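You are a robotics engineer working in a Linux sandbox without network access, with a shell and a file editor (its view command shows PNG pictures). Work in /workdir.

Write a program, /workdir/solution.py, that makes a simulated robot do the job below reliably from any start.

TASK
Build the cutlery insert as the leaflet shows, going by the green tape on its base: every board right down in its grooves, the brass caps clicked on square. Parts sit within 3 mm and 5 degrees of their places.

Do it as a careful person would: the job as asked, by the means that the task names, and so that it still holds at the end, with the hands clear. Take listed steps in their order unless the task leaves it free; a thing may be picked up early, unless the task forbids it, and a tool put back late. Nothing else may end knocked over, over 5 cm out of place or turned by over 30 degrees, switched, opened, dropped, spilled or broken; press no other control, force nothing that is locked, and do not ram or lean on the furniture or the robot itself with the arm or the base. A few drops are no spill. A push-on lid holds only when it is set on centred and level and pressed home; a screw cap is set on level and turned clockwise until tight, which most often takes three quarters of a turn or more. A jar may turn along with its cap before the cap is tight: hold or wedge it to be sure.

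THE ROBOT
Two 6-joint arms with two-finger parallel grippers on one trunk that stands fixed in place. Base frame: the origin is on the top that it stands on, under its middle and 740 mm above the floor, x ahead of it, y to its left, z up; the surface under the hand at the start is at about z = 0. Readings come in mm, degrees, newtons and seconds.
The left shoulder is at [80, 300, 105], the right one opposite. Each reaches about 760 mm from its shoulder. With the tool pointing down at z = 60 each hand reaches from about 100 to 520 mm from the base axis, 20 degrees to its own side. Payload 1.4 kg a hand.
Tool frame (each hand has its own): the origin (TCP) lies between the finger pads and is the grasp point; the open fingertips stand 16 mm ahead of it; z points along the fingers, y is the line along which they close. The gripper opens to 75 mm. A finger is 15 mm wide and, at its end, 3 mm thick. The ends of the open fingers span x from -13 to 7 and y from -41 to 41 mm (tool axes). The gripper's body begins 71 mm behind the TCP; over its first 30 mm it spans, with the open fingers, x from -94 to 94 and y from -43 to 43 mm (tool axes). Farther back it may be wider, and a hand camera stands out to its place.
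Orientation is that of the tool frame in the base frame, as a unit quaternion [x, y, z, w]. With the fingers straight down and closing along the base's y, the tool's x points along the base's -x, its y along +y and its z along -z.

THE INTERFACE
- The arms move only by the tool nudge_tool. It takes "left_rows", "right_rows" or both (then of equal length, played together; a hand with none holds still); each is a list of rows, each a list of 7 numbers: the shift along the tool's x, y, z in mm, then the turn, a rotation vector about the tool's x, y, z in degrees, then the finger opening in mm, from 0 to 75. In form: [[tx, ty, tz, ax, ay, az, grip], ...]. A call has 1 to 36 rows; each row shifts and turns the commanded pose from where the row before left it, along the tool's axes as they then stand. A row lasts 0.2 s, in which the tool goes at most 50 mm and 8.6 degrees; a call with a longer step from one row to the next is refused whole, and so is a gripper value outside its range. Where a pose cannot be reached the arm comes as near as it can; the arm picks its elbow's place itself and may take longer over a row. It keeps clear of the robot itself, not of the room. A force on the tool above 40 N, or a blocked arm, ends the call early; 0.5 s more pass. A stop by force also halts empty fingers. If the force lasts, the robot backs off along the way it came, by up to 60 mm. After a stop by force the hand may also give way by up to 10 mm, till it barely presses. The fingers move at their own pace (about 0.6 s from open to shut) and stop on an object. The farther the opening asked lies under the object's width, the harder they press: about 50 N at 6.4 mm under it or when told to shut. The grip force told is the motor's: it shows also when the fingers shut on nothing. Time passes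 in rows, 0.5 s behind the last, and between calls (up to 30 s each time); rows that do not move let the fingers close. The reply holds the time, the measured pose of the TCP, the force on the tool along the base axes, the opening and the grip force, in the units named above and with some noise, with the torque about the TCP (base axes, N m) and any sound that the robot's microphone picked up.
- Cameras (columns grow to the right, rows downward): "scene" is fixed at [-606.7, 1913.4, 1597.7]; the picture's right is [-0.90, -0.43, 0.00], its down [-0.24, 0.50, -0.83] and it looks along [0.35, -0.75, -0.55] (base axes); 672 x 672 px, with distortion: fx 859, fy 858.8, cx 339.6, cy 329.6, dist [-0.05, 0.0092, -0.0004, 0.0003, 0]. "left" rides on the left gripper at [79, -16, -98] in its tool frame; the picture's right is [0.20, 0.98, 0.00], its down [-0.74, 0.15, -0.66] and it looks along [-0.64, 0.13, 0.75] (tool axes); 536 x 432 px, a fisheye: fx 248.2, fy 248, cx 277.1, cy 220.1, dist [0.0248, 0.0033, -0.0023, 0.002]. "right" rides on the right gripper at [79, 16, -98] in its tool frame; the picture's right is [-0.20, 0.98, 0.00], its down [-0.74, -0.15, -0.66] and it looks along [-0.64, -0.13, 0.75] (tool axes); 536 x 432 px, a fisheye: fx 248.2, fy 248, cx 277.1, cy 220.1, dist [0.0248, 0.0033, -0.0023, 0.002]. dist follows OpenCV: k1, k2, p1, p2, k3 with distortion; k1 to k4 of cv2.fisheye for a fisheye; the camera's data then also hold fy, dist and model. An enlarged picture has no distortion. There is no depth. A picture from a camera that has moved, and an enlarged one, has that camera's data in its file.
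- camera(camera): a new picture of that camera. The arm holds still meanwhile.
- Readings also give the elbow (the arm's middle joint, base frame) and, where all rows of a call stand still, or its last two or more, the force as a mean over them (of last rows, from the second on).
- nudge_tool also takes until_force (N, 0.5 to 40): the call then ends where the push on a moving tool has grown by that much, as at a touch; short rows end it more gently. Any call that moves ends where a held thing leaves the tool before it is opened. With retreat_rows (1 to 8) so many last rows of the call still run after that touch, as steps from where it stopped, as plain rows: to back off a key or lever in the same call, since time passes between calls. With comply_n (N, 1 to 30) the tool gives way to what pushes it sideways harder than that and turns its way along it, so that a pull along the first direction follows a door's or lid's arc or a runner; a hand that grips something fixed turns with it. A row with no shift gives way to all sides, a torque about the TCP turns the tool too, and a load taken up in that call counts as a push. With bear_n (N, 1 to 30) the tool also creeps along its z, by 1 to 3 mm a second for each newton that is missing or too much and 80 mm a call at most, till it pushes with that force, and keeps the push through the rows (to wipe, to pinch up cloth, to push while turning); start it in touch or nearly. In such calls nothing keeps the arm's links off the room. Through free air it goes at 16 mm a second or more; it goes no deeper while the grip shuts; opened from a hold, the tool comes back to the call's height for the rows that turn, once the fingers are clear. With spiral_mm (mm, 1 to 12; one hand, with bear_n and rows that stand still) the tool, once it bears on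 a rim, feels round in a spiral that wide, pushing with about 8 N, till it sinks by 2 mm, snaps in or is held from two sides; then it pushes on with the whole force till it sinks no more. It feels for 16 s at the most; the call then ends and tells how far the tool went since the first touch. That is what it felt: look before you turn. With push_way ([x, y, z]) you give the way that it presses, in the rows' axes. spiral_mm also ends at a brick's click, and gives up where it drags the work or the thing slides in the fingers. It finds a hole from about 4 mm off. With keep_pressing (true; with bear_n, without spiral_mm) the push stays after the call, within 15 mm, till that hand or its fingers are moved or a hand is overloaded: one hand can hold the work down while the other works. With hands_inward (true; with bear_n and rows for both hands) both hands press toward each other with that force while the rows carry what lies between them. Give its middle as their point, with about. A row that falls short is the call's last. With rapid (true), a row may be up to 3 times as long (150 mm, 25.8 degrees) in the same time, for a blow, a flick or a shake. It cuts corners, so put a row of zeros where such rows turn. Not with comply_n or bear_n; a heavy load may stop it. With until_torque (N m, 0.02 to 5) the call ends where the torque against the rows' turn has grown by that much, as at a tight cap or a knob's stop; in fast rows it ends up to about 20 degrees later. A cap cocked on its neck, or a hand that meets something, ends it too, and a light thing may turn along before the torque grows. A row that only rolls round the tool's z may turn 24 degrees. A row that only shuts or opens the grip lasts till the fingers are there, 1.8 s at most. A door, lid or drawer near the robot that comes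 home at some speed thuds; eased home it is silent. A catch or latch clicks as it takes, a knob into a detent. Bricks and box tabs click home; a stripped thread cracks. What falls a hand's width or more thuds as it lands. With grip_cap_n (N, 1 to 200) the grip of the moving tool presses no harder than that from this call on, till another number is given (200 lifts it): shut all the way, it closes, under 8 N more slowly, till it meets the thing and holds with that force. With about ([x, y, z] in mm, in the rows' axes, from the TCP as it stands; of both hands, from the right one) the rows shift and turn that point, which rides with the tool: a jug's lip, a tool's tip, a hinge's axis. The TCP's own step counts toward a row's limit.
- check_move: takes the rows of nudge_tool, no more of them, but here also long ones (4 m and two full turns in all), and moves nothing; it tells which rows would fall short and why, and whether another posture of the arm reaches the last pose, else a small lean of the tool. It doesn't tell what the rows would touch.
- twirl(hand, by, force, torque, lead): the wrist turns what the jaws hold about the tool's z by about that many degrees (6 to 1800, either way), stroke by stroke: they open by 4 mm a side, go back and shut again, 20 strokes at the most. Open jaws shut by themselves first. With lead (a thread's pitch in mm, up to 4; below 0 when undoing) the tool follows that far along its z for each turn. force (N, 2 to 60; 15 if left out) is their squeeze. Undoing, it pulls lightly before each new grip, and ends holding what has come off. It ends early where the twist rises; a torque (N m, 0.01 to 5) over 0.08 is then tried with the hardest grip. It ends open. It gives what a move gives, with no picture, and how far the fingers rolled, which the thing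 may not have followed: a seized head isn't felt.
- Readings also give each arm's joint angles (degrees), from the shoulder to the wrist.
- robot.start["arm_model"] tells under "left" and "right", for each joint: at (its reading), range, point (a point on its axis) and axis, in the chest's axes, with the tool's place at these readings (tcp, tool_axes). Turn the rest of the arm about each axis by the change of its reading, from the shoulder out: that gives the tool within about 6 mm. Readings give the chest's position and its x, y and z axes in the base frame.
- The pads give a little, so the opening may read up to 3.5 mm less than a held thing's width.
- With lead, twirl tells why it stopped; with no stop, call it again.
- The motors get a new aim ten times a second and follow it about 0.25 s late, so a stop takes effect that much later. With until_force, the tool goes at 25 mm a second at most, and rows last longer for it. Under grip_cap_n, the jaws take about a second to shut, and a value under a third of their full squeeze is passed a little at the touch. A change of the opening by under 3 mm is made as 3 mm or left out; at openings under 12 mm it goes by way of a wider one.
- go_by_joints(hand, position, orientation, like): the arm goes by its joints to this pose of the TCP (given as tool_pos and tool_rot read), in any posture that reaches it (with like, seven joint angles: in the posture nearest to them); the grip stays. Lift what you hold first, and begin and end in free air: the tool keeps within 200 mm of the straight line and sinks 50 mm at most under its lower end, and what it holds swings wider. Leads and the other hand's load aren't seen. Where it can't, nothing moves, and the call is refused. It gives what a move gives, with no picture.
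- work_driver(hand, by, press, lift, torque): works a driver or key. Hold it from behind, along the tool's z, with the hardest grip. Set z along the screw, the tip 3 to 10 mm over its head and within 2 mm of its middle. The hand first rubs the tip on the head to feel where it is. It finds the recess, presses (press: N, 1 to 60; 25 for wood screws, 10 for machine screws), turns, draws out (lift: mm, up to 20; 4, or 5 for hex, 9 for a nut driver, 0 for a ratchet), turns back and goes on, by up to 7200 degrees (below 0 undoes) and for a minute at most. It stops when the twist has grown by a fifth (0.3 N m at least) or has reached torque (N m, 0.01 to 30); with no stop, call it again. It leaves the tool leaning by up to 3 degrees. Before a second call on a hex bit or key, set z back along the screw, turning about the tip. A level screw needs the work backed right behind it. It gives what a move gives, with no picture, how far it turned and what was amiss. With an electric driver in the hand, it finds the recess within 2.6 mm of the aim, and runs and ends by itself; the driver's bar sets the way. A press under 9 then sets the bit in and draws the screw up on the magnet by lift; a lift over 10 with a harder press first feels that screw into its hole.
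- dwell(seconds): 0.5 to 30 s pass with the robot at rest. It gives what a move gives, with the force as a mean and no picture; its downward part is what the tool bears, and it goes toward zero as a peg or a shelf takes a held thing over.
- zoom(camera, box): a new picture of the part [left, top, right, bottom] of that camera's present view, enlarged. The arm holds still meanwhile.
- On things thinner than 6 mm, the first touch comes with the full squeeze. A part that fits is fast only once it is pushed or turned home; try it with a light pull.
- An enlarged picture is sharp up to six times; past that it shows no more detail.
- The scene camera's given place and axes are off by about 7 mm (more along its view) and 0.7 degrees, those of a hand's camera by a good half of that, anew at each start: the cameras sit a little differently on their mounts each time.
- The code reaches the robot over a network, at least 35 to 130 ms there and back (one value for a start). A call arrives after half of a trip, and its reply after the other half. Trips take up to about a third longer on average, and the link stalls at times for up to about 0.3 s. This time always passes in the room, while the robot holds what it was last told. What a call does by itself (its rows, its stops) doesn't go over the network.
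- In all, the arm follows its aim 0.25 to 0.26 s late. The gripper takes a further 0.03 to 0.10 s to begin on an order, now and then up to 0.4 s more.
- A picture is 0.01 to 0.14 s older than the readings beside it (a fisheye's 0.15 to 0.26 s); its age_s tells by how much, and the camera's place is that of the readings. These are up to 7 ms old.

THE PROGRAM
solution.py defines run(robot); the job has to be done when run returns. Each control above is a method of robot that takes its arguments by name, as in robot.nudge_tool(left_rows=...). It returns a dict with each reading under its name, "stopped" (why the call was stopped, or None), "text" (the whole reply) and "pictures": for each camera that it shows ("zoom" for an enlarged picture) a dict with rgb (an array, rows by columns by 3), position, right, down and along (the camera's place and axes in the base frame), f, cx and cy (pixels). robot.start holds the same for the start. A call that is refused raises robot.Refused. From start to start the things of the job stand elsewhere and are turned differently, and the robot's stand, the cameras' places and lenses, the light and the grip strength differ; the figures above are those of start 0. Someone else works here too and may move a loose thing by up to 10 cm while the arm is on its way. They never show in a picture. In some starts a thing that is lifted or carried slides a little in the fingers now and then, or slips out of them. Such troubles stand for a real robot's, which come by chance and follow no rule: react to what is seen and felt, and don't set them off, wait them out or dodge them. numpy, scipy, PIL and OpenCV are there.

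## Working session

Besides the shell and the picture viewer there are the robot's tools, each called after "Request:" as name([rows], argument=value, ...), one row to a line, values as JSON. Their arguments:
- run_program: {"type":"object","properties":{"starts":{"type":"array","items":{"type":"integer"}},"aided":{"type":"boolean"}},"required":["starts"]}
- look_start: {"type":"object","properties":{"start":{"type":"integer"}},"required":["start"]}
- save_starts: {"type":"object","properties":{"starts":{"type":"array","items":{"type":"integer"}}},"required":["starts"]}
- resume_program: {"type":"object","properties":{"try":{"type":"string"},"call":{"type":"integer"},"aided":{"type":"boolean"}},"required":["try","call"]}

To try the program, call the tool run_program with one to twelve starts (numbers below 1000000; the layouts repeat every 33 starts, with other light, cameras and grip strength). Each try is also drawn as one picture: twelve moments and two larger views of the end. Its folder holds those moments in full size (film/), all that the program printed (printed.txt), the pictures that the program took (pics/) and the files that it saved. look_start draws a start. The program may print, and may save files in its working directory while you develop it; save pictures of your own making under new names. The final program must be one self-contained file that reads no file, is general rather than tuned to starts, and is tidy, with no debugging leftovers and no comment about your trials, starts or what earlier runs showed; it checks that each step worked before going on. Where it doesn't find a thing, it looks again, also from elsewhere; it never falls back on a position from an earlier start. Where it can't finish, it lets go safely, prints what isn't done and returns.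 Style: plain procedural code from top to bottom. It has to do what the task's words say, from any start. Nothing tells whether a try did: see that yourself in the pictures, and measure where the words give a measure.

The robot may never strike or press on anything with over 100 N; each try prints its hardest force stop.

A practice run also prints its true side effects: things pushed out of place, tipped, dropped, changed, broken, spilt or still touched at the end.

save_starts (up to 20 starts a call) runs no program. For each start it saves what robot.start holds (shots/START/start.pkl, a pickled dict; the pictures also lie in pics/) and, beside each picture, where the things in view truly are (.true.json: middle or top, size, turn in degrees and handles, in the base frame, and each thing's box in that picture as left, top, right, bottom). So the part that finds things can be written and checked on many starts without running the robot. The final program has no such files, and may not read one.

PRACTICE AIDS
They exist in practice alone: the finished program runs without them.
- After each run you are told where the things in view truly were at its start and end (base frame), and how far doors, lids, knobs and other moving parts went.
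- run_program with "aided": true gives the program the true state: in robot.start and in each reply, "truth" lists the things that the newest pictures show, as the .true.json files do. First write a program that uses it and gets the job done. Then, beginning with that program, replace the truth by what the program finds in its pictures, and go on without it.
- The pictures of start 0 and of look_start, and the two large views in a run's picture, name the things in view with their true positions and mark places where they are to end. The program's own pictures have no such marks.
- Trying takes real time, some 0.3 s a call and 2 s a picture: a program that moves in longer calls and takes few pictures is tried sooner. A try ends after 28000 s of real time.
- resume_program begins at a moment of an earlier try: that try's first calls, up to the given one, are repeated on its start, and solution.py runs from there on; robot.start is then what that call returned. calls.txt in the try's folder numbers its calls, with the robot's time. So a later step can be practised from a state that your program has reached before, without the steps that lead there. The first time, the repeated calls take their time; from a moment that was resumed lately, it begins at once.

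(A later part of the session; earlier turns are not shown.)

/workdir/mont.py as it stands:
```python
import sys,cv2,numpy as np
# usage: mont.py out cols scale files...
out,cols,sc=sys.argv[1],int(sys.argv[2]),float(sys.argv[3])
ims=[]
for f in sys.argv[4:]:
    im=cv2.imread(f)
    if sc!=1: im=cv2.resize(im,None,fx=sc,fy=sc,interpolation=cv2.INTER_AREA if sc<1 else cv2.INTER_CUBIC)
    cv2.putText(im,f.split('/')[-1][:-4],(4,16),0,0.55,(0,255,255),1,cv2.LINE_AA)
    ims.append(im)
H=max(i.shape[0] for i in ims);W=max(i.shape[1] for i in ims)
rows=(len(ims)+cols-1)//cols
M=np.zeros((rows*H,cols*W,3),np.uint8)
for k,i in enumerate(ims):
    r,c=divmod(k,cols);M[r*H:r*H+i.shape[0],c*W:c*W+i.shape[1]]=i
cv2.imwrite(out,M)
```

View /tmp/a.png

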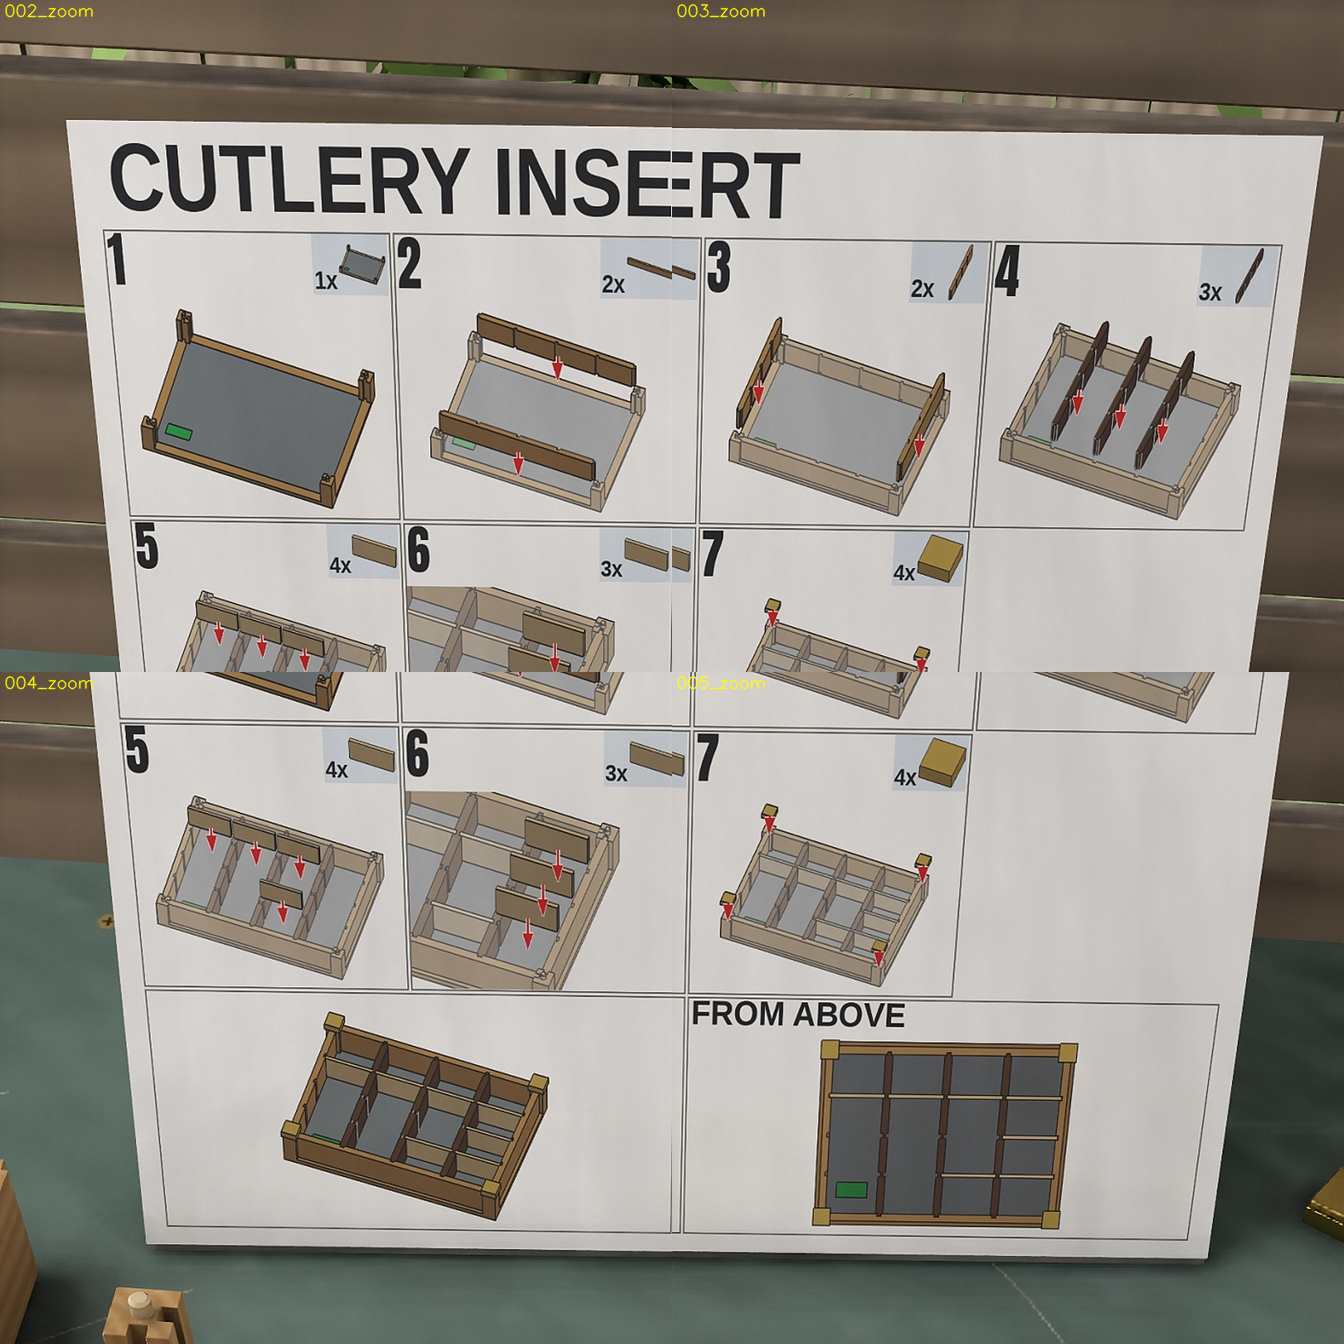

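View /tmp/b.png

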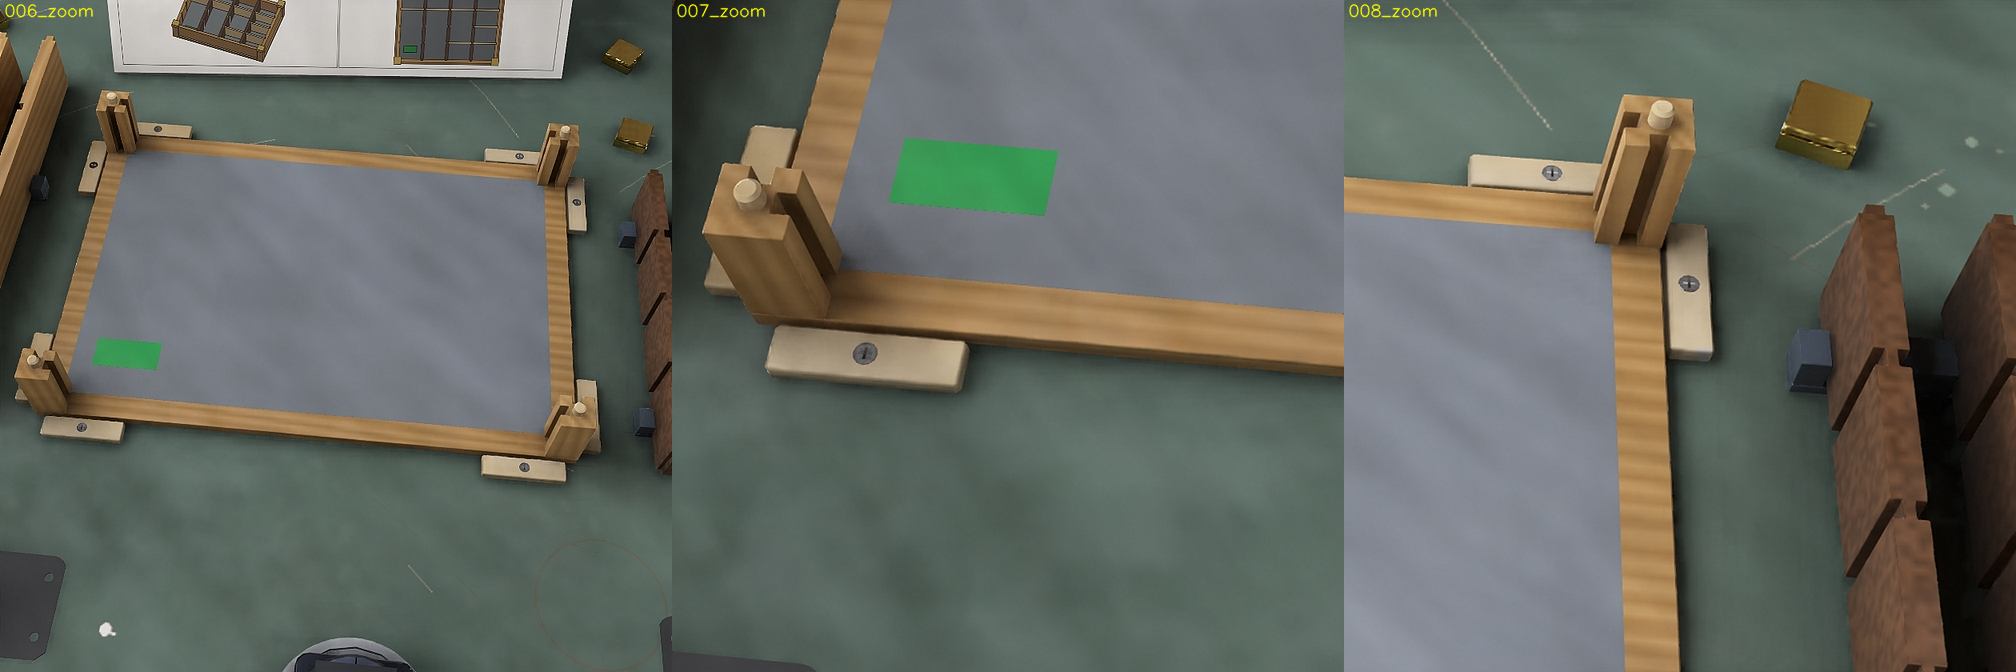

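```bash
cd /workdir; cat > /tmp/m.py <<'E'
import json,glob
for i in range(20):
    T={}
    for f in glob.glob(f'shots/{i}/pics/*.true.json'):
        for t in json.load(open(f))['things']:
            T[(t['name'],tuple(t['centre']))]=t
    print('---',i)
    for nm in sorted(set(k[0] for k in T)):
        L=[t for k,t in T.items() if k[0]==nm]
        print('  ',nm,set(tuple(t['size']) for t in L),' '.join('(%d,%d,%d,%d%s)'%(*t['centre'],t['yaw'],'' if not t['tilt'] else ' tilt%d'%t['tilt']) for t in sorted(L,key=lambda t:t['centre'])) if nm!='beech slat' else (len(L),min(t['centre'] for t in L),max(t['centre'] for t in L)))
E
python3 /tmp/m.py
```

```text
--- 0
   beech slat {(89.0, 6.0, 46.0)} (7, [210.0, -545.0, 27.0], [474.0, -545.0, 27.0])
   brass corner cap {(28.0, 28.0, 12.0)} (507,251,6,-67) (645,171,6,170)
   long oak wall {(363.0, 12.0, 50.0)} (365,112,29,0) (365,155,29,0)
   short oak wall {(243.0, 12.0, 50.0)} (320,198,29,0) (320,241,29,0)
   walnut divider {(251.0, 12.0, 46.0)} (102,-555,23,88) (320,-412,27,0) (476,375,23,176)
--- 1
   beech slat {(89.0, 6.0, 46.0)} (7, [210.0, -345.0, 27.0], [474.0, -345.0, 27.0])
   brass corner cap {(28.0, 28.0, 12.0)} (492,435,6,-113) (516,523,6,34)
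   long oak wall {(363.0, 12.0, 50.0)} (365,312,29,0) (365,355,29,0)
   short oak wall {(243.0, 12.0, 50.0)} (320,398,29,0) (320,441,29,0)
   walnut divider {(251.0, 12.0, 46.0)} (108,33,23,75) (248,552,23,150) (320,-255,27,0)
--- 2
   beech slat {(89.0, 6.0, 46.0)} (7, [210.0, -345.0, 27.0], [474.0, -345.0, 27.0])
   brass corner cap {(28.0, 28.0, 12.0)} (431,535,6,-57) (618,404,6,-142)
   long oak wall {(363.0, 12.0, 50.0)} (365,312,29,0) (365,355,29,0)
   short oak wall {(243.0, 12.0, 50.0)} (320,398,29,0) (320,441,29,0)
   walnut divider {(251.0, 12.0, 46.0)} (320,-255,27,0) (320,-212,27,0) (320,484,27,0)
--- 3
   beech slat {(89.0, 6.0, 46.0)} (7, [210.0, -245.0, 27.0], [474.0, -245.0, 27.0])
   brass corner cap {(28.0, 28.0, 12.0)} (564,614,6,12) (594,529,6,-152)
   long oak wall {(363.0, 12.0, 50.0)} (365,412,29,0) (365,455,29,0)
   short oak wall {(243.0, 12.0, 50.0)} (320,498,29,0) (320,541,29,0)
   walnut divider {(251.0, 12.0, 46.0)} (147,627,23,-1) (320,-155,27,0) (320,-112,27,0)
--- 4
   beech slat {(89.0, 6.0, 46.0)} (7, [210.0, -245.0, 27.0], [474.0, -245.0, 27.0])
   brass corner cap {(28.0, 28.0, 12.0)} (600,578,6,-117) (650,507,6,-18)
   long oak wall {(363.0, 12.0, 50.0)} (365,412,29,0) (365,455,29,0)
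   short oak wall {(243.0, 12.0, 50.0)} (320,498,29,0) (320,541,29,0)
   walnut divider {(251.0, 12.0, 46.0)} (89,-19,23,96) (320,-112,27,0) (320,584,27,0)
--- 5
   beech slat {(89.0, 6.0, 46.0)} (7, [210.0, -345.0, 27.0], [474.0, -345.0, 27.0])
   brass corner cap {(28.0, 28.0, 12.0)} (499,456,6,72) (639,412,6,-144)
   long oak wall {(363.0, 12.0, 50.0)} (365,312,29,0) (365,355,29,0)
   short oak wall {(243.0, 12.0, 50.0)} (320,398,29,0) (320,441,29,0)
   walnut divider {(251.0, 12.0, 46.0)} (95,-50,23,89) (370,-474,23,6) (413,559,23,-31)
--- 6
   beech slat {(89.0, 6.0, 46.0)} (7, [210.0, -145.0, 27.0], [474.0, -145.0, 27.0])
   brass corner cap {(28.0, 28.0, 12.0)} (315,720,6,150) (582,556,6,-139)
   long oak wall {(363.0, 12.0, 50.0)} (365,512,29,0) (365,555,29,0)
   short oak wall {(243.0, 12.0, 50.0)} (320,598,29,0) (320,641,29,0)
   walnut divider {(251.0, 12.0, 46.0)} (101,7,23,-83) (172,760,23,-142) (320,-55,27,0)
--- 7
   beech slat {(89.0, 6.0, 46.0)} (7, [210.0, -495.0, 27.0], [474.0, -495.0, 27.0])
   brass corner cap {(28.0, 28.0, 12.0)} (502,290,6,-8) (629,190,6,-28)
   long oak wall {(363.0, 12.0, 50.0)} (365,162,29,0) (365,205,29,0)
   short oak wall {(243.0, 12.0, 50.0)} (320,248,29,0) (320,291,29,0)
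   walnut divider {(251.0, 12.0, 46.0)} (263,332,26,-3 tilt2) (320,-405,27,0) (320,-362,27,0)
--- 8
   beech slat {(89.0, 6.0, 46.0)} (7, [210.0, -445.0, 27.0], [474.0, -445.0, 27.0])
   brass corner cap {(28.0, 28.0, 12.0)} (577,306,6,-134) (635,273,6,14)
   long oak wall {(363.0, 12.0, 50.0)} (365,212,29,0) (365,255,29,0)
   short oak wall {(243.0, 12.0, 50.0)} (320,298,29,0) (320,341,29,0)
   walnut divider {(251.0, 12.0, 46.0)} (244,473,23,-6) (320,-355,27,0) (320,-312,27,0)
--- 9
   beech slat {(89.0, 6.0, 46.0)} (7, [210.0, -645.0, 27.0], [474.0, -645.0, 27.0])
   brass corner cap {(28.0, 28.0, 12.0)} (636,44,6,-87) (658,150,6,-22)
   long oak wall {(363.0, 12.0, 50.0)} (365,12,29,0) (365,55,29,0)
   short oak wall {(243.0, 12.0, 50.0)} (320,98,29,0) (320,141,29,0)
   walnut divider {(251.0, 12.0, 46.0)} (102,-584,23,-100) (320,-555,27,0) (418,280,23,-2)
--- 10
   beech slat {(89.0, 6.0, 46.0)} (7, [210.0, -345.0, 27.0], [474.0, -345.0, 27.0])
   brass corner cap {(28.0, 28.0, 12.0)} (572,399,6,-17) (579,495,6,75)
   long oak wall {(363.0, 12.0, 50.0)} (365,312,29,0) (365,355,29,0)
   short oak wall {(243.0, 12.0, 50.0)} (320,398,29,0) (320,441,29,0)
   walnut divider {(251.0, 12.0, 46.0)} (226,-176,23,-178) (265,554,23,-9) (285,-212,27,179)
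--- 11
   beech slat {(89.0, 6.0, 46.0)} (7, [210.0, -495.0, 27.0], [474.0, -495.0, 27.0])
   brass corner cap {(28.0, 28.0, 12.0)} (552,403,6,-74) (560,290,6,3)
   long oak wall {(363.0, 12.0, 50.0)} (365,162,29,0) (365,205,29,0)
   short oak wall {(243.0, 12.0, 50.0)} (320,248,29,0) (320,291,29,0)
   walnut divider {(251.0, 12.0, 46.0)} (239,415,23,-47) (320,-405,27,0) (320,-362,27,0)
--- 12
   beech slat {(89.0, 6.0, 46.0)} (7, [210.0, -245.0, 27.0], [474.0, -245.0, 27.0])
   brass corner cap {(28.0, 28.0, 12.0)} (359,666,6,2) (548,553,6,-148)
   long oak wall {(363.0, 12.0, 50.0)} (365,412,29,0) (365,455,29,0)
   short oak wall {(243.0, 12.0, 50.0)} (320,498,29,0) (320,541,29,0)
   walnut divider {(251.0, 12.0, 46.0)} (113,-28,23,95) (320,-155,27,0) (320,584,27,0)
--- 13
   beech slat {(89.0, 6.0, 46.0)} (7, [210.0, -445.0, 27.0], [474.0, -445.0, 27.0])
   brass corner cap {(28.0, 28.0, 12.0)} (330,413,6,-58) (580,337,6,-41)
   long oak wall {(363.0, 12.0, 50.0)} (365,212,29,0) (365,255,29,0)
   short oak wall {(243.0, 12.0, 50.0)} (320,298,29,0) (320,341,29,0)
   walnut divider {(251.0, 12.0, 46.0)} (254,478,23,5) (320,-355,27,0) (320,-312,27,0)
--- 14
   beech slat {(89.0, 6.0, 46.0)} (7, [210.0, -445.0, 27.0], [474.0, -445.0, 27.0])
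   brass corner cap {(28.0, 28.0, 12.0)} (503,404,6,-98) (663,208,6,-133)
   long oak wall {(363.0, 12.0, 50.0)} (365,212,29,0) (365,255,29,0)
   short oak wall {(243.0, 12.0, 50.0)} (320,298,29,0) (320,341,29,0)
   walnut divider {(251.0, 12.0, 46.0)} (320,-355,27,0) (320,-312,27,0) (469,470,23,0)
--- 15
   beech slat {(89.0, 6.0, 46.0)} (7, [210.0, -645.0, 27.0], [474.0, -645.0, 27.0])
   brass corner cap {(28.0, 28.0, 12.0)} (544,173,6,15) (596,118,6,-73)
   long oak wall {(363.0, 12.0, 50.0)} (365,12,29,0) (365,55,29,0)
   short oak wall {(243.0, 12.0, 50.0)} (320,98,29,0) (320,141,29,0)
   walnut divider {(251.0, 12.0, 46.0)} (123,-657,23,99) (257,-483,23,7) (264,254,23,179)
--- 16
   beech slat {(89.0, 6.0, 46.0)} (7, [210.0, -445.0, 27.0], [474.0, -445.0, 27.0])
   brass corner cap {(28.0, 28.0, 12.0)} (439,523,6,-44) (632,317,6,99)
   long oak wall {(363.0, 12.0, 50.0)} (365,212,29,0) (365,255,29,0)
   short oak wall {(243.0, 12.0, 50.0)} (320,298,29,0) (320,341,29,0)
   walnut divider {(251.0, 12.0, 46.0)} (267,454,23,-139) (320,-355,27,0) (320,-312,27,0)
--- 17
   beech slat {(89.0, 6.0, 46.0)} (7, [210.0, -645.0, 27.0], [474.0, -645.0, 27.0])
   brass corner cap {(28.0, 28.0, 12.0)} (502,122,6,159) (528,193,6,-23)
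   long oak wall {(363.0, 12.0, 50.0)} (365,12,29,0) (365,55,29,0)
   short oak wall {(243.0, 12.0, 50.0)} (320,98,29,0) (320,141,29,0)
   walnut divider {(251.0, 12.0, 46.0)} (41,-525,23,63) (464,-730,23,-2) (656,160,23,87)
--- 18
   beech slat {(89.0, 6.0, 46.0)} (7, [210.0, -445.0, 27.0], [474.0, -445.0, 27.0])
   brass corner cap {(28.0, 28.0, 12.0)} (581,383,6,-175) (619,252,6,94)
   long oak wall {(363.0, 12.0, 50.0)} (365,212,29,0) (365,255,29,0)
   short oak wall {(243.0, 12.0, 50.0)} (320,298,29,0) (320,341,29,0)
   walnut divider {(251.0, 12.0, 46.0)} (320,-312,27,0) (320,384,27,0) (633,-359,23,77)
--- 19
   beech slat {(89.0, 6.0, 46.0)} (7, [210.0, -145.0, 27.0], [474.0, -145.0, 27.0])
   brass corner cap {(28.0, 28.0, 12.0)} (561,673,6,3) (630,650,6,160)
   long oak wall {(363.0, 12.0, 50.0)} (365,512,29,0) (365,555,29,0)
   short oak wall {(243.0, 12.0, 50.0)} (320,598,29,0) (320,641,29,0)
   walnut divider {(251.0, 12.0, 46.0)} (113,-39,23,101) (289,777,23,-45) (381,-275,23,-151)
```

```bash
cd /workdir; cat > solution.py <<'E'
import numpy as np, time, os
from scipy.spatial.transform import Rotation as Rot
def run(robot):
    print(os.getcwd(), os.listdir('.'), os.path.exists('/workdir/mont.py'), os.cpu_count())
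    print(robot.start['truth'][:3], len(robot.start['truth']))
    def go(rows,**k):
        t=time.time()
        r=robot.nudge_tool(right_rows=rows,**k)
        print(rows[0],len(rows),'t',r['t'],r['right_tool_pos'],np.round(Rot.from_quat(r['right_tool_rot']).as_euler('xyz',degrees=True),2),r['right_contact_force'],r['right_joint angles'],list(r['pictures']),r['stopped'],round(time.time()-t,2))
        return r
    r=go([[0,0,0,0,0,0,75]])
    print(r['text']); print([k for k in r])
    go([[0,0,0,0,0,0,75]])
    go([[0,0,-20,0,0,0,75]]*4)
    go([[0,0,0,0,0,0,75]]*3)
    go([[0,0,0,0,0,0,75]]*3)
    for ax in range(3):
        for s in (1,-1):
            for i in range(6):
                row=[0]*6+[75]; row[ax]=s*1.0
                go([row])
    t=time.time(); r=robot.camera(camera='right'); print(r['text'],[k for k in r],time.time()-t)
    t=time.time(); r=robot.zoom(camera='right',box=[0,0,536,432]); print(r['text'],time.time()-t,{k:(v if k!='rgb' else v.shape) for k,v in r['pictures']['zoom'].items()}, len(r.get('truth',[])))
    for b in ([168,116,368,316],[400,100,500,200],[20,20,120,120],[100,100,400,200],[250,200,290,240]):
        t=time.time(); r=robot.zoom(camera='right',box=b); print(b,r['text'],time.time()-t,{k:(v if k!='rgb' else v.shape) for k,v in r['pictures']['zoom'].items()})
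    print(robot.check_move(right_rows=[[-400,0,0,0,0,0,75]])['text'])
    r=robot.zoom(camera='scene',box=[380,200,500,320]); print([ (t['name'],t['centre']) for t in r['truth']])
E
```

```text
(no output)
```

Request:
run_program(starts=[2], aided=true)

```text
start 2: the program ran to its end; ended at 35 s after 50 calls; force stops 0; side effects: none; picture: runs/004_start2/film.png
truly, at the start (base frame, mm): long oak wall middle [365.0, 312.0, 29.0], turned 0.0 degrees; short oak wall middle [320.0, 398.0, 29.0], turned 0.0 degrees; long oak wall middle [365.0, 355.0, 29.0], turned 0.0 degrees; short oak wall middle [320.0, 441.0, 29.0], turned 0.0 degrees; walnut divider middle [320.0, 484.0, 27.0], turned 0.0 degrees; walnut divider middle [320.0, -212.0, 27.0], turned 0.0 degrees; walnut divider middle [320.0, -255.0, 27.0], turned 0.0 degrees; beech slat middle [210.0, -345.0, 27.0], turned -90.0 degrees; beech slat middle [254.0, -345.0, 27.0], turned -90.0 degrees; beech slat middle [298.0, -345.0, 27.0], turned -90.0 degrees; beech slat middle [342.0, -345.0, 27.0], turned -90.0 degrees; beech slat middle [386.0, -345.0, 27.0], turned -90.0 degrees; beech slat middle [430.0, -345.0, 27.0], turned -90.0 degrees; beech slat middle [474.0, -345.0, 27.0], turned -90.0 degrees; brass corner cap middle [618.0, 404.0, 6.0], turned -142.0 degrees; brass corner cap middle [431.0, 535.0, 6.0], turned -57.0 degrees
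truly, at the end (base frame, mm): long oak wall middle [365.0, 312.0, 29.0], turned 0.0 degrees; short oak wall middle [320.0, 398.0, 29.0], turned 0.0 degrees; long oak wall middle [365.0, 355.0, 29.0], turned 0.0 degrees; short oak wall middle [320.0, 441.0, 29.0], turned 0.0 degrees; walnut divider middle [320.0, 484.0, 27.0], turned 0.0 degrees; walnut divider middle [320.0, -212.0, 27.0], turned 0.0 degrees; walnut divider middle [320.0, -255.0, 27.0], turned 0.0 degrees; beech slat middle [210.0, -345.0, 27.0], turned -90.0 degrees; beech slat middle [254.0, -345.0, 27.0], turned -90.0 degrees; beech slat middle [298.0, -345.0, 27.0], turned -90.0 degrees; beech slat middle [342.0, -345.0, 27.0], turned -90.0 degrees; beech slat middle [386.0, -345.0, 27.0], turned -90.0 degrees; beech slat middle [430.0, -345.0, 27.0], turned -90.0 degrees; beech slat middle [474.0, -345.0, 27.0], turned -90.0 degrees; brass corner cap middle [618.0, 404.0, 6.0], turned -142.0 degrees; brass corner cap middle [431.0, 535.0, 6.0], turned -57.0 degrees
n 0.5470848083496094 {'position': array([ 323.6, -280.9,  243.7]), 'right': array([2.022e-01, 9.794e-01, 6.000e-04]), 'down': array([ 0.7513, -0.1555,  0.6413]), 'along': array([ 0.6282, -0.1293, -0.7672]), 'f': 590.7, 'cx': 294.9, 'cy': 280.1, 'age_s': 0.261, 'rgb': (536, 536, 3)}
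[400, 100, 500, 200] 2.66 times; it has an f, cx and cy of its own 0.49239659309387207 {'position': array([ 323.6, -280.9,  243.7]), 'right': array([2.022e-01, 9.794e-01, 6.000e-04]), 'down': array([ 0.7513, -0.1555,  0.6413]), 'along': array([ 0.6282, -0.1293, -0.7672]), 'f': 659.1, 'cx': -354.2, 'cy': 536.8, 'age_s': 0.238, 'rgb': (536, 536, 3)}
[20, 20, 120, 120] 1.31 times; it has an f, cx and cy of its own 0.502570390701294 {'position': array([ 323.6, -280.9,  243.7]), 'right': array([2.022e-01, 9.794e-01, 6.000e-04]), 'down': array([ 0.7513, -0.1555,  0.6413]), 'along': array([ 0.6282, -0.1293, -0.7672]), 'f': 324.2, 'cx': 695.0, 'cy': 695.0, 'age_s': 0.248, 'rgb': (536, 536, 3)}
[100, 100, 400, 200] 1.42 times; it has an f, cx and cy of its own 0.5497567653656006 {'position': array([ 323.6, -280.9,  243.7]), 'right': array([2.022e-01, 9.794e-01, 6.000e-04]), 'down': array([ 0.7513, -0.1555,  0.6414]), 'along': array([ 0.6282, -0.1293, -0.7672]), 'f': 353.1, 'cx': 329.9, 'cy': 394.2, 'age_s': 0.245, 'rgb': (536, 536, 3)}
[250, 200, 290, 240] 8.06 times; it has an f, cx and cy of its own 0.5536651611328125 {'position': array([ 323.6, -280.9,  243.7]), 'right': array([2.022e-01, 9.794e-01, 6.000e-04]), 'down': array([ 0.7513, -0.1555,  0.6414]), 'along': array([ 0.6282, -0.1293, -0.7672]), 'f': 1999.5, 'cx': 325.5, 'cy': 268.3, 'age_s': 0.255, 'rgb': (536, 536, 3)}
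right hand would fall short: row 1 (row 1: joint 4 at its end (1 is at the shoulder); short by 397.0 mm and 0.0 degrees; no clear posture reaches the last pose from here)
[('long oak wall', [365.0, 312.0, 29.0]), ('short oak wall', [320.0, 398.0, 29.0]), ('long oak wall', [365.0, 355.0, 29.0]), ('short oak wall', [320.0, 441.0, 29.0]), ('walnut divider', [320.0, 484.0, 27.0]), ('walnut divider', [320.0, -212.0, 27.0]), ('walnut divider', [320.0, -255.0, 27.0]), ('beech slat', [210.0, -345.0, 27.0]), ('beech slat', [254.0, -345.0, 27.0]), ('beech slat', [298.0, -345.0, 27.0]), ('beech slat', [342.0, -345.0, 27.0]), ('beech slat', [386.0, -345.0, 27.0]), ('beech slat', [430.0, -345.0, 27.0]), ('beech slat', [474.0, -345.0, 27.0]), ('brass corner cap', [618.0, 404.0, 6.0]), ('brass corner cap', [431.0, 535.0, 6.0])]
```

```bash
cd /workdir; cut -c1-260 runs/004_start2/printed.txt | head -80; ls runs/004_start2/pics
```

```text
/workdir/runs/004_start2 ['.link', 'solution.py', 'printed.txt', 'pics'] True 2
[{'name': 'long oak wall', 'centre': [365.0, 312.0, 29.0], 'size': [363.0, 12.0, 50.0], 'yaw': 0.0, 'tilt': 0, 'foot_top_z': [4.0, 54.0]}, {'name': 'short oak wall', 'centre': [320.0, 398.0, 29.0], 'size': [243.0, 12.0, 50.0], 'yaw': 0.0, 'tilt': 0, 'foot_top_
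[0, 0, 0, 0, 0, 0, 75] 1 t 0.8 [399.2, -296.2, 118.7] [ 179.65   -1.49 -179.88] [-0.6, -0.2, -0.7] [0.4, 26.6, 0.0, 73.4, 81.6, 89.7, 0.4] [] None 0.71
t: 0.8
left_tool_pos: [267.0, 466.6, 115.9]
left_tool_rot: [-0.001, 1.0, 0.0, -0.004]
left_contact_force: [-1.0, 0.2, 0.0]
left_mean force: [0.05, -0.05, -0.04]
left_ft_torque: [-0.03, 0.01, -0.01]
left_opening: 75.0
left_gripper_force: 0.1
left_joint angles: [-33.5, 6.8, 0.0, 99.6, 74.1, 90.3, -33.4]
left_elbow: [102.9, 328.0, 367.1]
right_tool_pos: [399.2, -296.2, 118.7]
right_tool_rot: [-0.001, 1.0, 0.003, -0.013]
right_contact_force: [-0.6, -0.2, -0.7]
right_mean force: [0.01, 0.51, -0.19]
right_ft_torque: [0.03, 0.02, -0.03]
right_opening: 75.0
right_gripper_force: 0.1
right_joint angles: [0.4, 26.6, 0.0, 73.4, 81.6, 89.7, 0.4]
right_elbow: [198.0, -298.8, 341.2]
right joints allow a turn about the tool's z of: [120.0, -120.0]
chest position: [-0.0, 0.1, 105.0]
chest axes: [[1.0, 0.0, 0.0], [0.0, 1.0, 0.0], [0.0, 0.0, 1.0]]
head pan, tilt: [4.9, 60.8]
['stopped', 'text', 't', 'left_tool_pos', 'left_tool_rot', 'left_contact_force', 'left_mean force', 'left_ft_torque', 'left_opening', 'left_gripper_force', 'left_joint angles', 'left_elbow', 'right_tool_pos', 'right_tool_rot', 'right_contact_force', 'right_mea
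[0, 0, 0, 0, 0, 0, 75] 1 t 1.6 [399.2, -296.2, 118.7] [ 179.65   -1.49 -179.88] [-0.1, -1.9, -0.4] [0.4, 26.6, 0.0, 73.4, 81.6, 89.7, 0.4] [] None 0.65
[0, 0, -20, 0, 0, 0, 75] 4 t 2.7 [400.4, -295.1, 146.0] [ 179.65   -1.03 -179.77] [1.4, -0.7, 0.1] [0.6, 27.1, 0.0, 66.3, 87.6, 89.7, 0.4] [] None 0.94
[0, 0, 0, 0, 0, 0, 75] 3 t 4.0 [399.8, -296.5, 145.6] [ 179.66   -1.15 -180.  ] [0.5, -0.7, 0.4] [0.4, 27.2, 0.0, 66.3, 87.7, 89.7, 0.3] [] None 0.95
[0, 0, 0, 0, 0, 0, 75] 3 t 5.2 [399.8, -296.5, 145.5] [ 179.66   -1.15 -180.  ] [0.0, -0.7, 0.4] [0.4, 27.2, 0.0, 66.3, 87.7, 89.7, 0.3] [] None 0.82
[1.0, 0, 0, 0, 0, 0, 75] 1 t 6.0 [398.3, -296.0, 144.3] [ 179.65   -1.6  -179.88] [0.4, 0.5, 0.5] [0.4, 27.1, 0.0, 66.8, 87.7, 89.7, 0.3] [] None 0.82
[1.0, 0, 0, 0, 0, 0, 75] 1 t 6.8 [398.3, -296.0, 144.2] [ 179.65   -1.6  -179.88] [1.2, -0.4, -0.1] [0.4, 27.1, 0.0, 66.8, 87.7, 89.7, 0.3] [] None 0.5
[1.0, 0, 0, 0, 0, 0, 75] 1 t 7.6 [396.7, -297.2, 144.3] [ 179.66   -1.72 -179.99] [1.2, 0.0, 0.4] [0.3, 26.9, 0.0, 67.2, 87.7, 89.7, 0.3] [] None 0.53
[1.0, 0, 0, 0, 0, 0, 75] 1 t 8.4 [395.6, -296.9, 144.7] [ 179.66   -1.6  -180.  ] [1.8, 0.7, 1.5] [0.3, 26.5, 0.0, 67.6, 87.5, 89.7, 0.3] [] None 0.54
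[1.0, 0, 0, 0, 0, 0, 75] 1 t 9.2 [395.1, -296.7, 144.3] [ 179.66   -1.83 -179.99] [0.9, 0.2, 0.8] [0.4, 26.5, 0.0, 67.7, 87.6, 89.7, 0.3] [] None 0.58
[1.0, 0, 0, 0, 0, 0, 75] 1 t 10.0 [393.5, -296.6, 143.9] [ 179.65   -1.83 -179.88] [0.8, -0.1, -0.1] [0.4, 26.1, 0.0, 68.4, 87.4, 89.7, 0.4] [] None 0.53
[-1.0, 0, 0, 0, 0, 0, 75] 1 t 10.8 [393.1, -297.1, 144.0] [ 179.66   -2.06 -179.99] [-2.2, 0.2, -0.8] [0.3, 26.1, 0.0, 68.3, 87.5, 89.7, 0.3] [] None 0.5
[-1.0, 0, 0, 0, 0, 0, 75] 1 t 11.6 [394.7, -296.1, 145.6] [ 179.65   -1.49 -179.88] [-0.5, 0.1, -0.9] [0.4, 26.1, 0.0, 67.9, 87.4, 89.7, 0.4] [] None 0.88
[-1.0, 0, 0, 0, 0, 0, 75] 1 t 12.4 [396.6, -295.9, 147.0] [ 179.66   -1.15 -179.88] [-0.7, 0.2, -0.2] [0.5, 26.2, 0.0, 67.4, 87.5, 89.7, 0.4] [] None 0.57
[-1.0, 0, 0, 0, 0, 0, 75] 1 t 13.2 [397.3, -296.1, 146.4] [ 179.66   -1.15 -179.88] [-1.1, -0.1, -0.3] [0.5, 26.4, 0.0, 67.2, 87.5, 89.7, 0.4] [] None 0.62
[-1.0, 0, 0, 0, 0, 0, 75] 1 t 14.0 [397.3, -296.1, 146.5] [ 179.66   -1.15 -179.88] [-0.4, -0.4, -0.9] [0.5, 26.4, 0.0, 67.2, 87.5, 89.7, 0.4] [] None 0.61
[-1.0, 0, 0, 0, 0, 0, 75] 1 t 14.8 [399.5, -296.6, 146.0] [ 179.66   -1.03 -180.  ] [-0.1, 0.3, -0.2] [0.4, 26.9, 0.0, 66.6, 87.5, 89.7, 0.3] [] None 0.62
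[0, 1.0, 0, 0, 0, 0, 75] 1 t 15.6 [399.6, -295.7, 146.1] [ 179.66   -1.03 -179.88] [-0.1, -1.0, -0.8] [0.5, 26.9, 0.0, 66.6, 87.5, 89.7, 0.4] [] None 0.63
[0, 1.0, 0, 0, 0, 0, 75] 1 t 16.4 [399.0, -294.9, 146.2] [ 179.66   -1.15 -179.88] [-2.3, -0.2, -0.5] [0.6, 26.9, 0.0, 66.6, 87.6, 89.7, 0.5] [] None 0.6
[0, 1.0, 0, 0, 0, 0, 75] 1 t 17.2 [399.2, -295.1, 146.2] [ 179.66   -1.03 -179.88] [-0.4, 0.3, 0.1] [0.6, 26.9, 0.0, 66.6, 87.5, 89.7, 0.5] [] None 0.88
[0, 1.0, 0, 0, 0, 0, 75] 1 t 18.1 [399.5, -294.1, 145.8] [ 179.66   -1.03 -179.88] [-1.3, -0.2, 0.5] [0.7, 26.9, 0.0, 66.6, 87.5, 89.7, 0.6] [] None 0.62
[0, 1.0, 0, 0, 0, 0, 75] 1 t 18.9 [400.1, -292.4, 145.5] [ 179.66   -1.03 -179.88] [-1.2, 0.4, 0.7] [1.0, 27.1, 0.0, 66.4, 87.6, 89.7, 0.9] [] None 0.65
[0, 1.0, 0, 0, 0, 0, 75] 1 t 19.7 [400.2, -292.4, 145.5] [ 179.66   -1.03 -179.88] [-1.4, -0.6, 0.4] [1.0, 27.1, 0.0, 66.4, 87.6, 89.7, 0.9] [] None 0.66
[0, -1.0, 0, 0, 0, 0, 75] 1 t 20.5 [400.2, -292.4, 145.5] [ 179.66   -1.03 -179.88] [-0.2, 0.1, 0.8] [1.0, 27.1, 0.0, 66.4, 87.6, 89.7, 0.9] [] None 0.6
[0, -1.0, 0, 0, 0, 0, 75] 1 t 21.3 [400.4, -292.9, 145.5] [ 179.66   -1.03 -180.  ] [-0.3, -0.3, -0.4] [0.9, 27.1, 0.0, 66.4, 87.5, 89.7, 0.9] [] None 0.61
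[0, -1.0, 0, 0, 0, 0, 75] 1 t 22.1 [400.2, -293.4, 145.5] [ 179.66   -1.03 -180.  ] [0.1, 0.1, 0.3] [0.9, 27.1, 0.0, 66.4, 87.5, 89.7, 0.9] [] None 0.6
[0, -1.0, 0, 0, 0, 0, 75] 1 t 22.9 [399.8, -293.9, 145.7] [179.66  -1.15 179.89] [0.3, -0.2, -0.4] [0.8, 27.1, 0.0, 66.4, 87.6, 89.7, 0.8] [] None 0.93
[0, -1.0, 0, 0, 0, 0, 75] 1 t 23.7 [400.2, -294.4, 146.0] [179.66  -1.03 179.89] [1.7, 0.4, 0.4] [0.7, 27.1, 0.0, 66.3, 87.6, 89.7, 0.7] [] None 0.54
[0, -1.0, 0, 0, 0, 0, 75] 1 t 24.5 [400.4, -295.4, 145.7] [179.66  -1.03 179.89] [-1.5, 0.2, -0.3] [0.5, 27.2, 0.0, 66.3, 87.6, 89.7, 0.6] [] None 0.53
[0, 0, 1.0, 0, 0, 0, 75] 1 t 25.3 [400.2, -295.3, 145.8] [179.66  -1.15 179.89] [-0.9, 0.3, 0.0] [0.5, 27.2, 0.0, 66.3, 87.6, 89.7, 0.6] [] None 0.6
[0, 0, 1.0, 0, 0, 0, 75] 1 t 26.1 [400.4, -295.3, 145.6] [179.66  -1.03 179.89] [-0.6, 0.8, 0.6] [0.5, 27.2, 0.0, 66.3, 87.6, 89.7, 0.6] [] None 0.55
[0, 0, 1.0, 0, 0, 0, 75] 1 t 26.9 [399.5, -295.5, 142.6] [179.66  -1.38 179.89] [1.3, 0.6, 0.7] [0.5, 27.1, 0.0, 67.1, 87.1, 89.7, 0.6] [] None 0.61
[0, 0, 1.0, 0, 0, 0, 75] 1 t 27.7 [399.2, -295.4, 142.4] [179.66  -1.49 179.89] [1.0, -0.7, 0.7] [0.5, 27.2, 0.0, 67.1, 87.2, 89.7, 0.6] [] None 0.57
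[0, 0, 1.0, 0, 0, 0, 75] 1 t 28.5 [399.3, -295.5, 140.2] [179.66  -1.49 179.89] [1.3, 0.2, 0.6] [0.5, 27.1, 0.0, 67.7, 86.7, 89.7, 0.6] [] None 0.85
[0, 0, 1.0, 0, 0, 0, 75] 1 t 29.3 [399.3, -295.3, 139.6] [179.66  -1.49 179.89] [0.8, -0.1, 0.2] [0.5, 27.2, 0.0, 67.8, 86.6, 89.7, 0.6] [] None 0.54
[0, 0, -1.0, 0, 0, 0, 75] 1 t 30.1 [398.7, -296.5, 139.2] [179.66  -1.83 179.89] [0.1, 0.7, -0.5] [0.4, 27.2, 0.0, 67.9, 86.7, 89.7, 0.4] [] None 0.57
[0, 0, -1.0, 0, 0, 0, 75] 1 t 30.9 [398.8, -296.3, 139.8] [179.66  -1.6  179.89] [-0.4, 0.0, -0.3] [0.4, 27.2, 0.0, 67.7, 86.7, 89.7, 0.4] [] None 0.55
[0, 0, -1.0, 0, 0, 0, 75] 1 t 31.8 [398.9, -296.4, 139.9] [179.66  -1.6  179.89] [-0.4, 0.6, -0.3] [0.4, 27.2, 0.0, 67.7, 86.7, 89.7, 0.4] [] None 0.6
[0, 0, -1.0, 0, 0, 0, 75] 1 t 32.6 [399.5, -295.9, 140.9] [ 179.66   -1.49 -180.  ] [-0.1, -0.4, -0.5] [0.4, 27.2, 0.0, 67.4, 86.9, 89.7, 0.5] [] None 0.59
[0, 0, -1.0, 0, 0, 0, 75] 1 t 33.4 [400.4, -296.1, 144.4] [ 179.66   -1.15 -180.  ] [-0.7, -0.6, -0.3] [0.4, 27.2, 0.0, 66.5, 87.4, 89.7, 0.4] [] None 0.61
[0, 0, -1.0, 0, 0, 0, 75] 1 t 34.2 [400.6, -296.2, 144.5] [ 179.66   -1.15 -180.  ] [-1.0, -0.3, 0.2] [0.4, 27.2, 0.0, 66.5, 87.4, 89.7, 0.4] [] None 0.91
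taken ['stopped', 'text', 'taken', 'truth', 'pictures'] 0.6418468952178955
0.50 times; it has an f, cx and cy of its own 0.5865378379821777 {'position': array([ 323.6, -280.9,  243.7]), 'right': array([2.021e-01, 9.794e-01, 6.000e-04]), 'down': array([ 0.7513, -0.1555,  0.6413]), 'along': array([ 0.6282, -0.1293, -0.7672]), 'f': 125.
[168, 116, 368, 316] 2.38 times; it has an f, cx and cy of its own 0.5470848083496094 {'position': array([ 323.6, -280.9,  243.7]), 'right': array([2.022e-01, 9.794e-01, 6.000e-04]), 'down': array([ 0.7513, -0.1555,  0.6413]), 'along': array([ 0.6282, -0.1293,
[400, 100, 500, 200] 2.66 times; it has an f, cx and cy of its own 0.49239659309387207 {'position': array([ 323.6, -280.9,  243.7]), 'right': array([2.022e-01, 9.794e-01, 6.000e-04]), 'down': array([ 0.7513, -0.1555,  0.6413]), 'along': array([ 0.6282, -0.1293
[20, 20, 120, 120] 1.31 times; it has an f, cx and cy of its own 0.502570390701294 {'position': array([ 323.6, -280.9,  243.7]), 'right': array([2.022e-01, 9.794e-01, 6.000e-04]), 'down': array([ 0.7513, -0.1555,  0.6413]), 'along': array([ 0.6282, -0.1293, -0
[100, 100, 400, 200] 1.42 times; it has an f, cx and cy of its own 0.5497567653656006 {'position': array([ 323.6, -280.9,  243.7]), 'right': array([2.022e-01, 9.794e-01, 6.000e-04]), 'down': array([ 0.7513, -0.1555,  0.6414]), 'along': array([ 0.6282, -0.1293,
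[250, 200, 290, 240] 8.06 times; it has an f, cx and cy of its own 0.5536651611328125 {'position': array([ 323.6, -280.9,  243.7]), 'right': array([2.022e-01, 9.794e-01, 6.000e-04]), 'down': array([ 0.7513, -0.1555,  0.6414]), 'along': array([ 0.6282, -0.1293,
right hand would fall short: row 1 (row 1: joint 4 at its end (1 is at the shoulder); short by 397.0 mm and 0.0 degrees; no clear posture reaches the last pose from here)
[('long oak wall', [365.0, 312.0, 29.0]), ('short oak wall', [320.0, 398.0, 29.0]), ('long oak wall', [365.0, 355.0, 29.0]), ('short oak wall', [320.0, 441.0, 29.0]), ('walnut divider', [320.0, 484.0, 27.0]), ('walnut divider', [320.0, -212.0, 27.0]), ('walnut
000_left.json
000_left.png
000_right.json
000_right.png
000_scene.json
000_scene.png
048_right.json
048_right.png
049_zoom.json
049_zoom.png
050_zoom.json
050_zoom.png
051_zoom.json
051_zoom.png
052_zoom.json
052_zoom.png
053_zoom.json
053_zoom.png
054_zoom.json
054_zoom.png
056_zoom.json
056_zoom.png
```

```bash
cd /workdir; python3 mont.py /tmp/a.png 3 1 runs/004_start2/pics/048_right.png runs/004_start2/pics/0{49,50,51,53,54}_zoom.png
```

```text
(no output)
```

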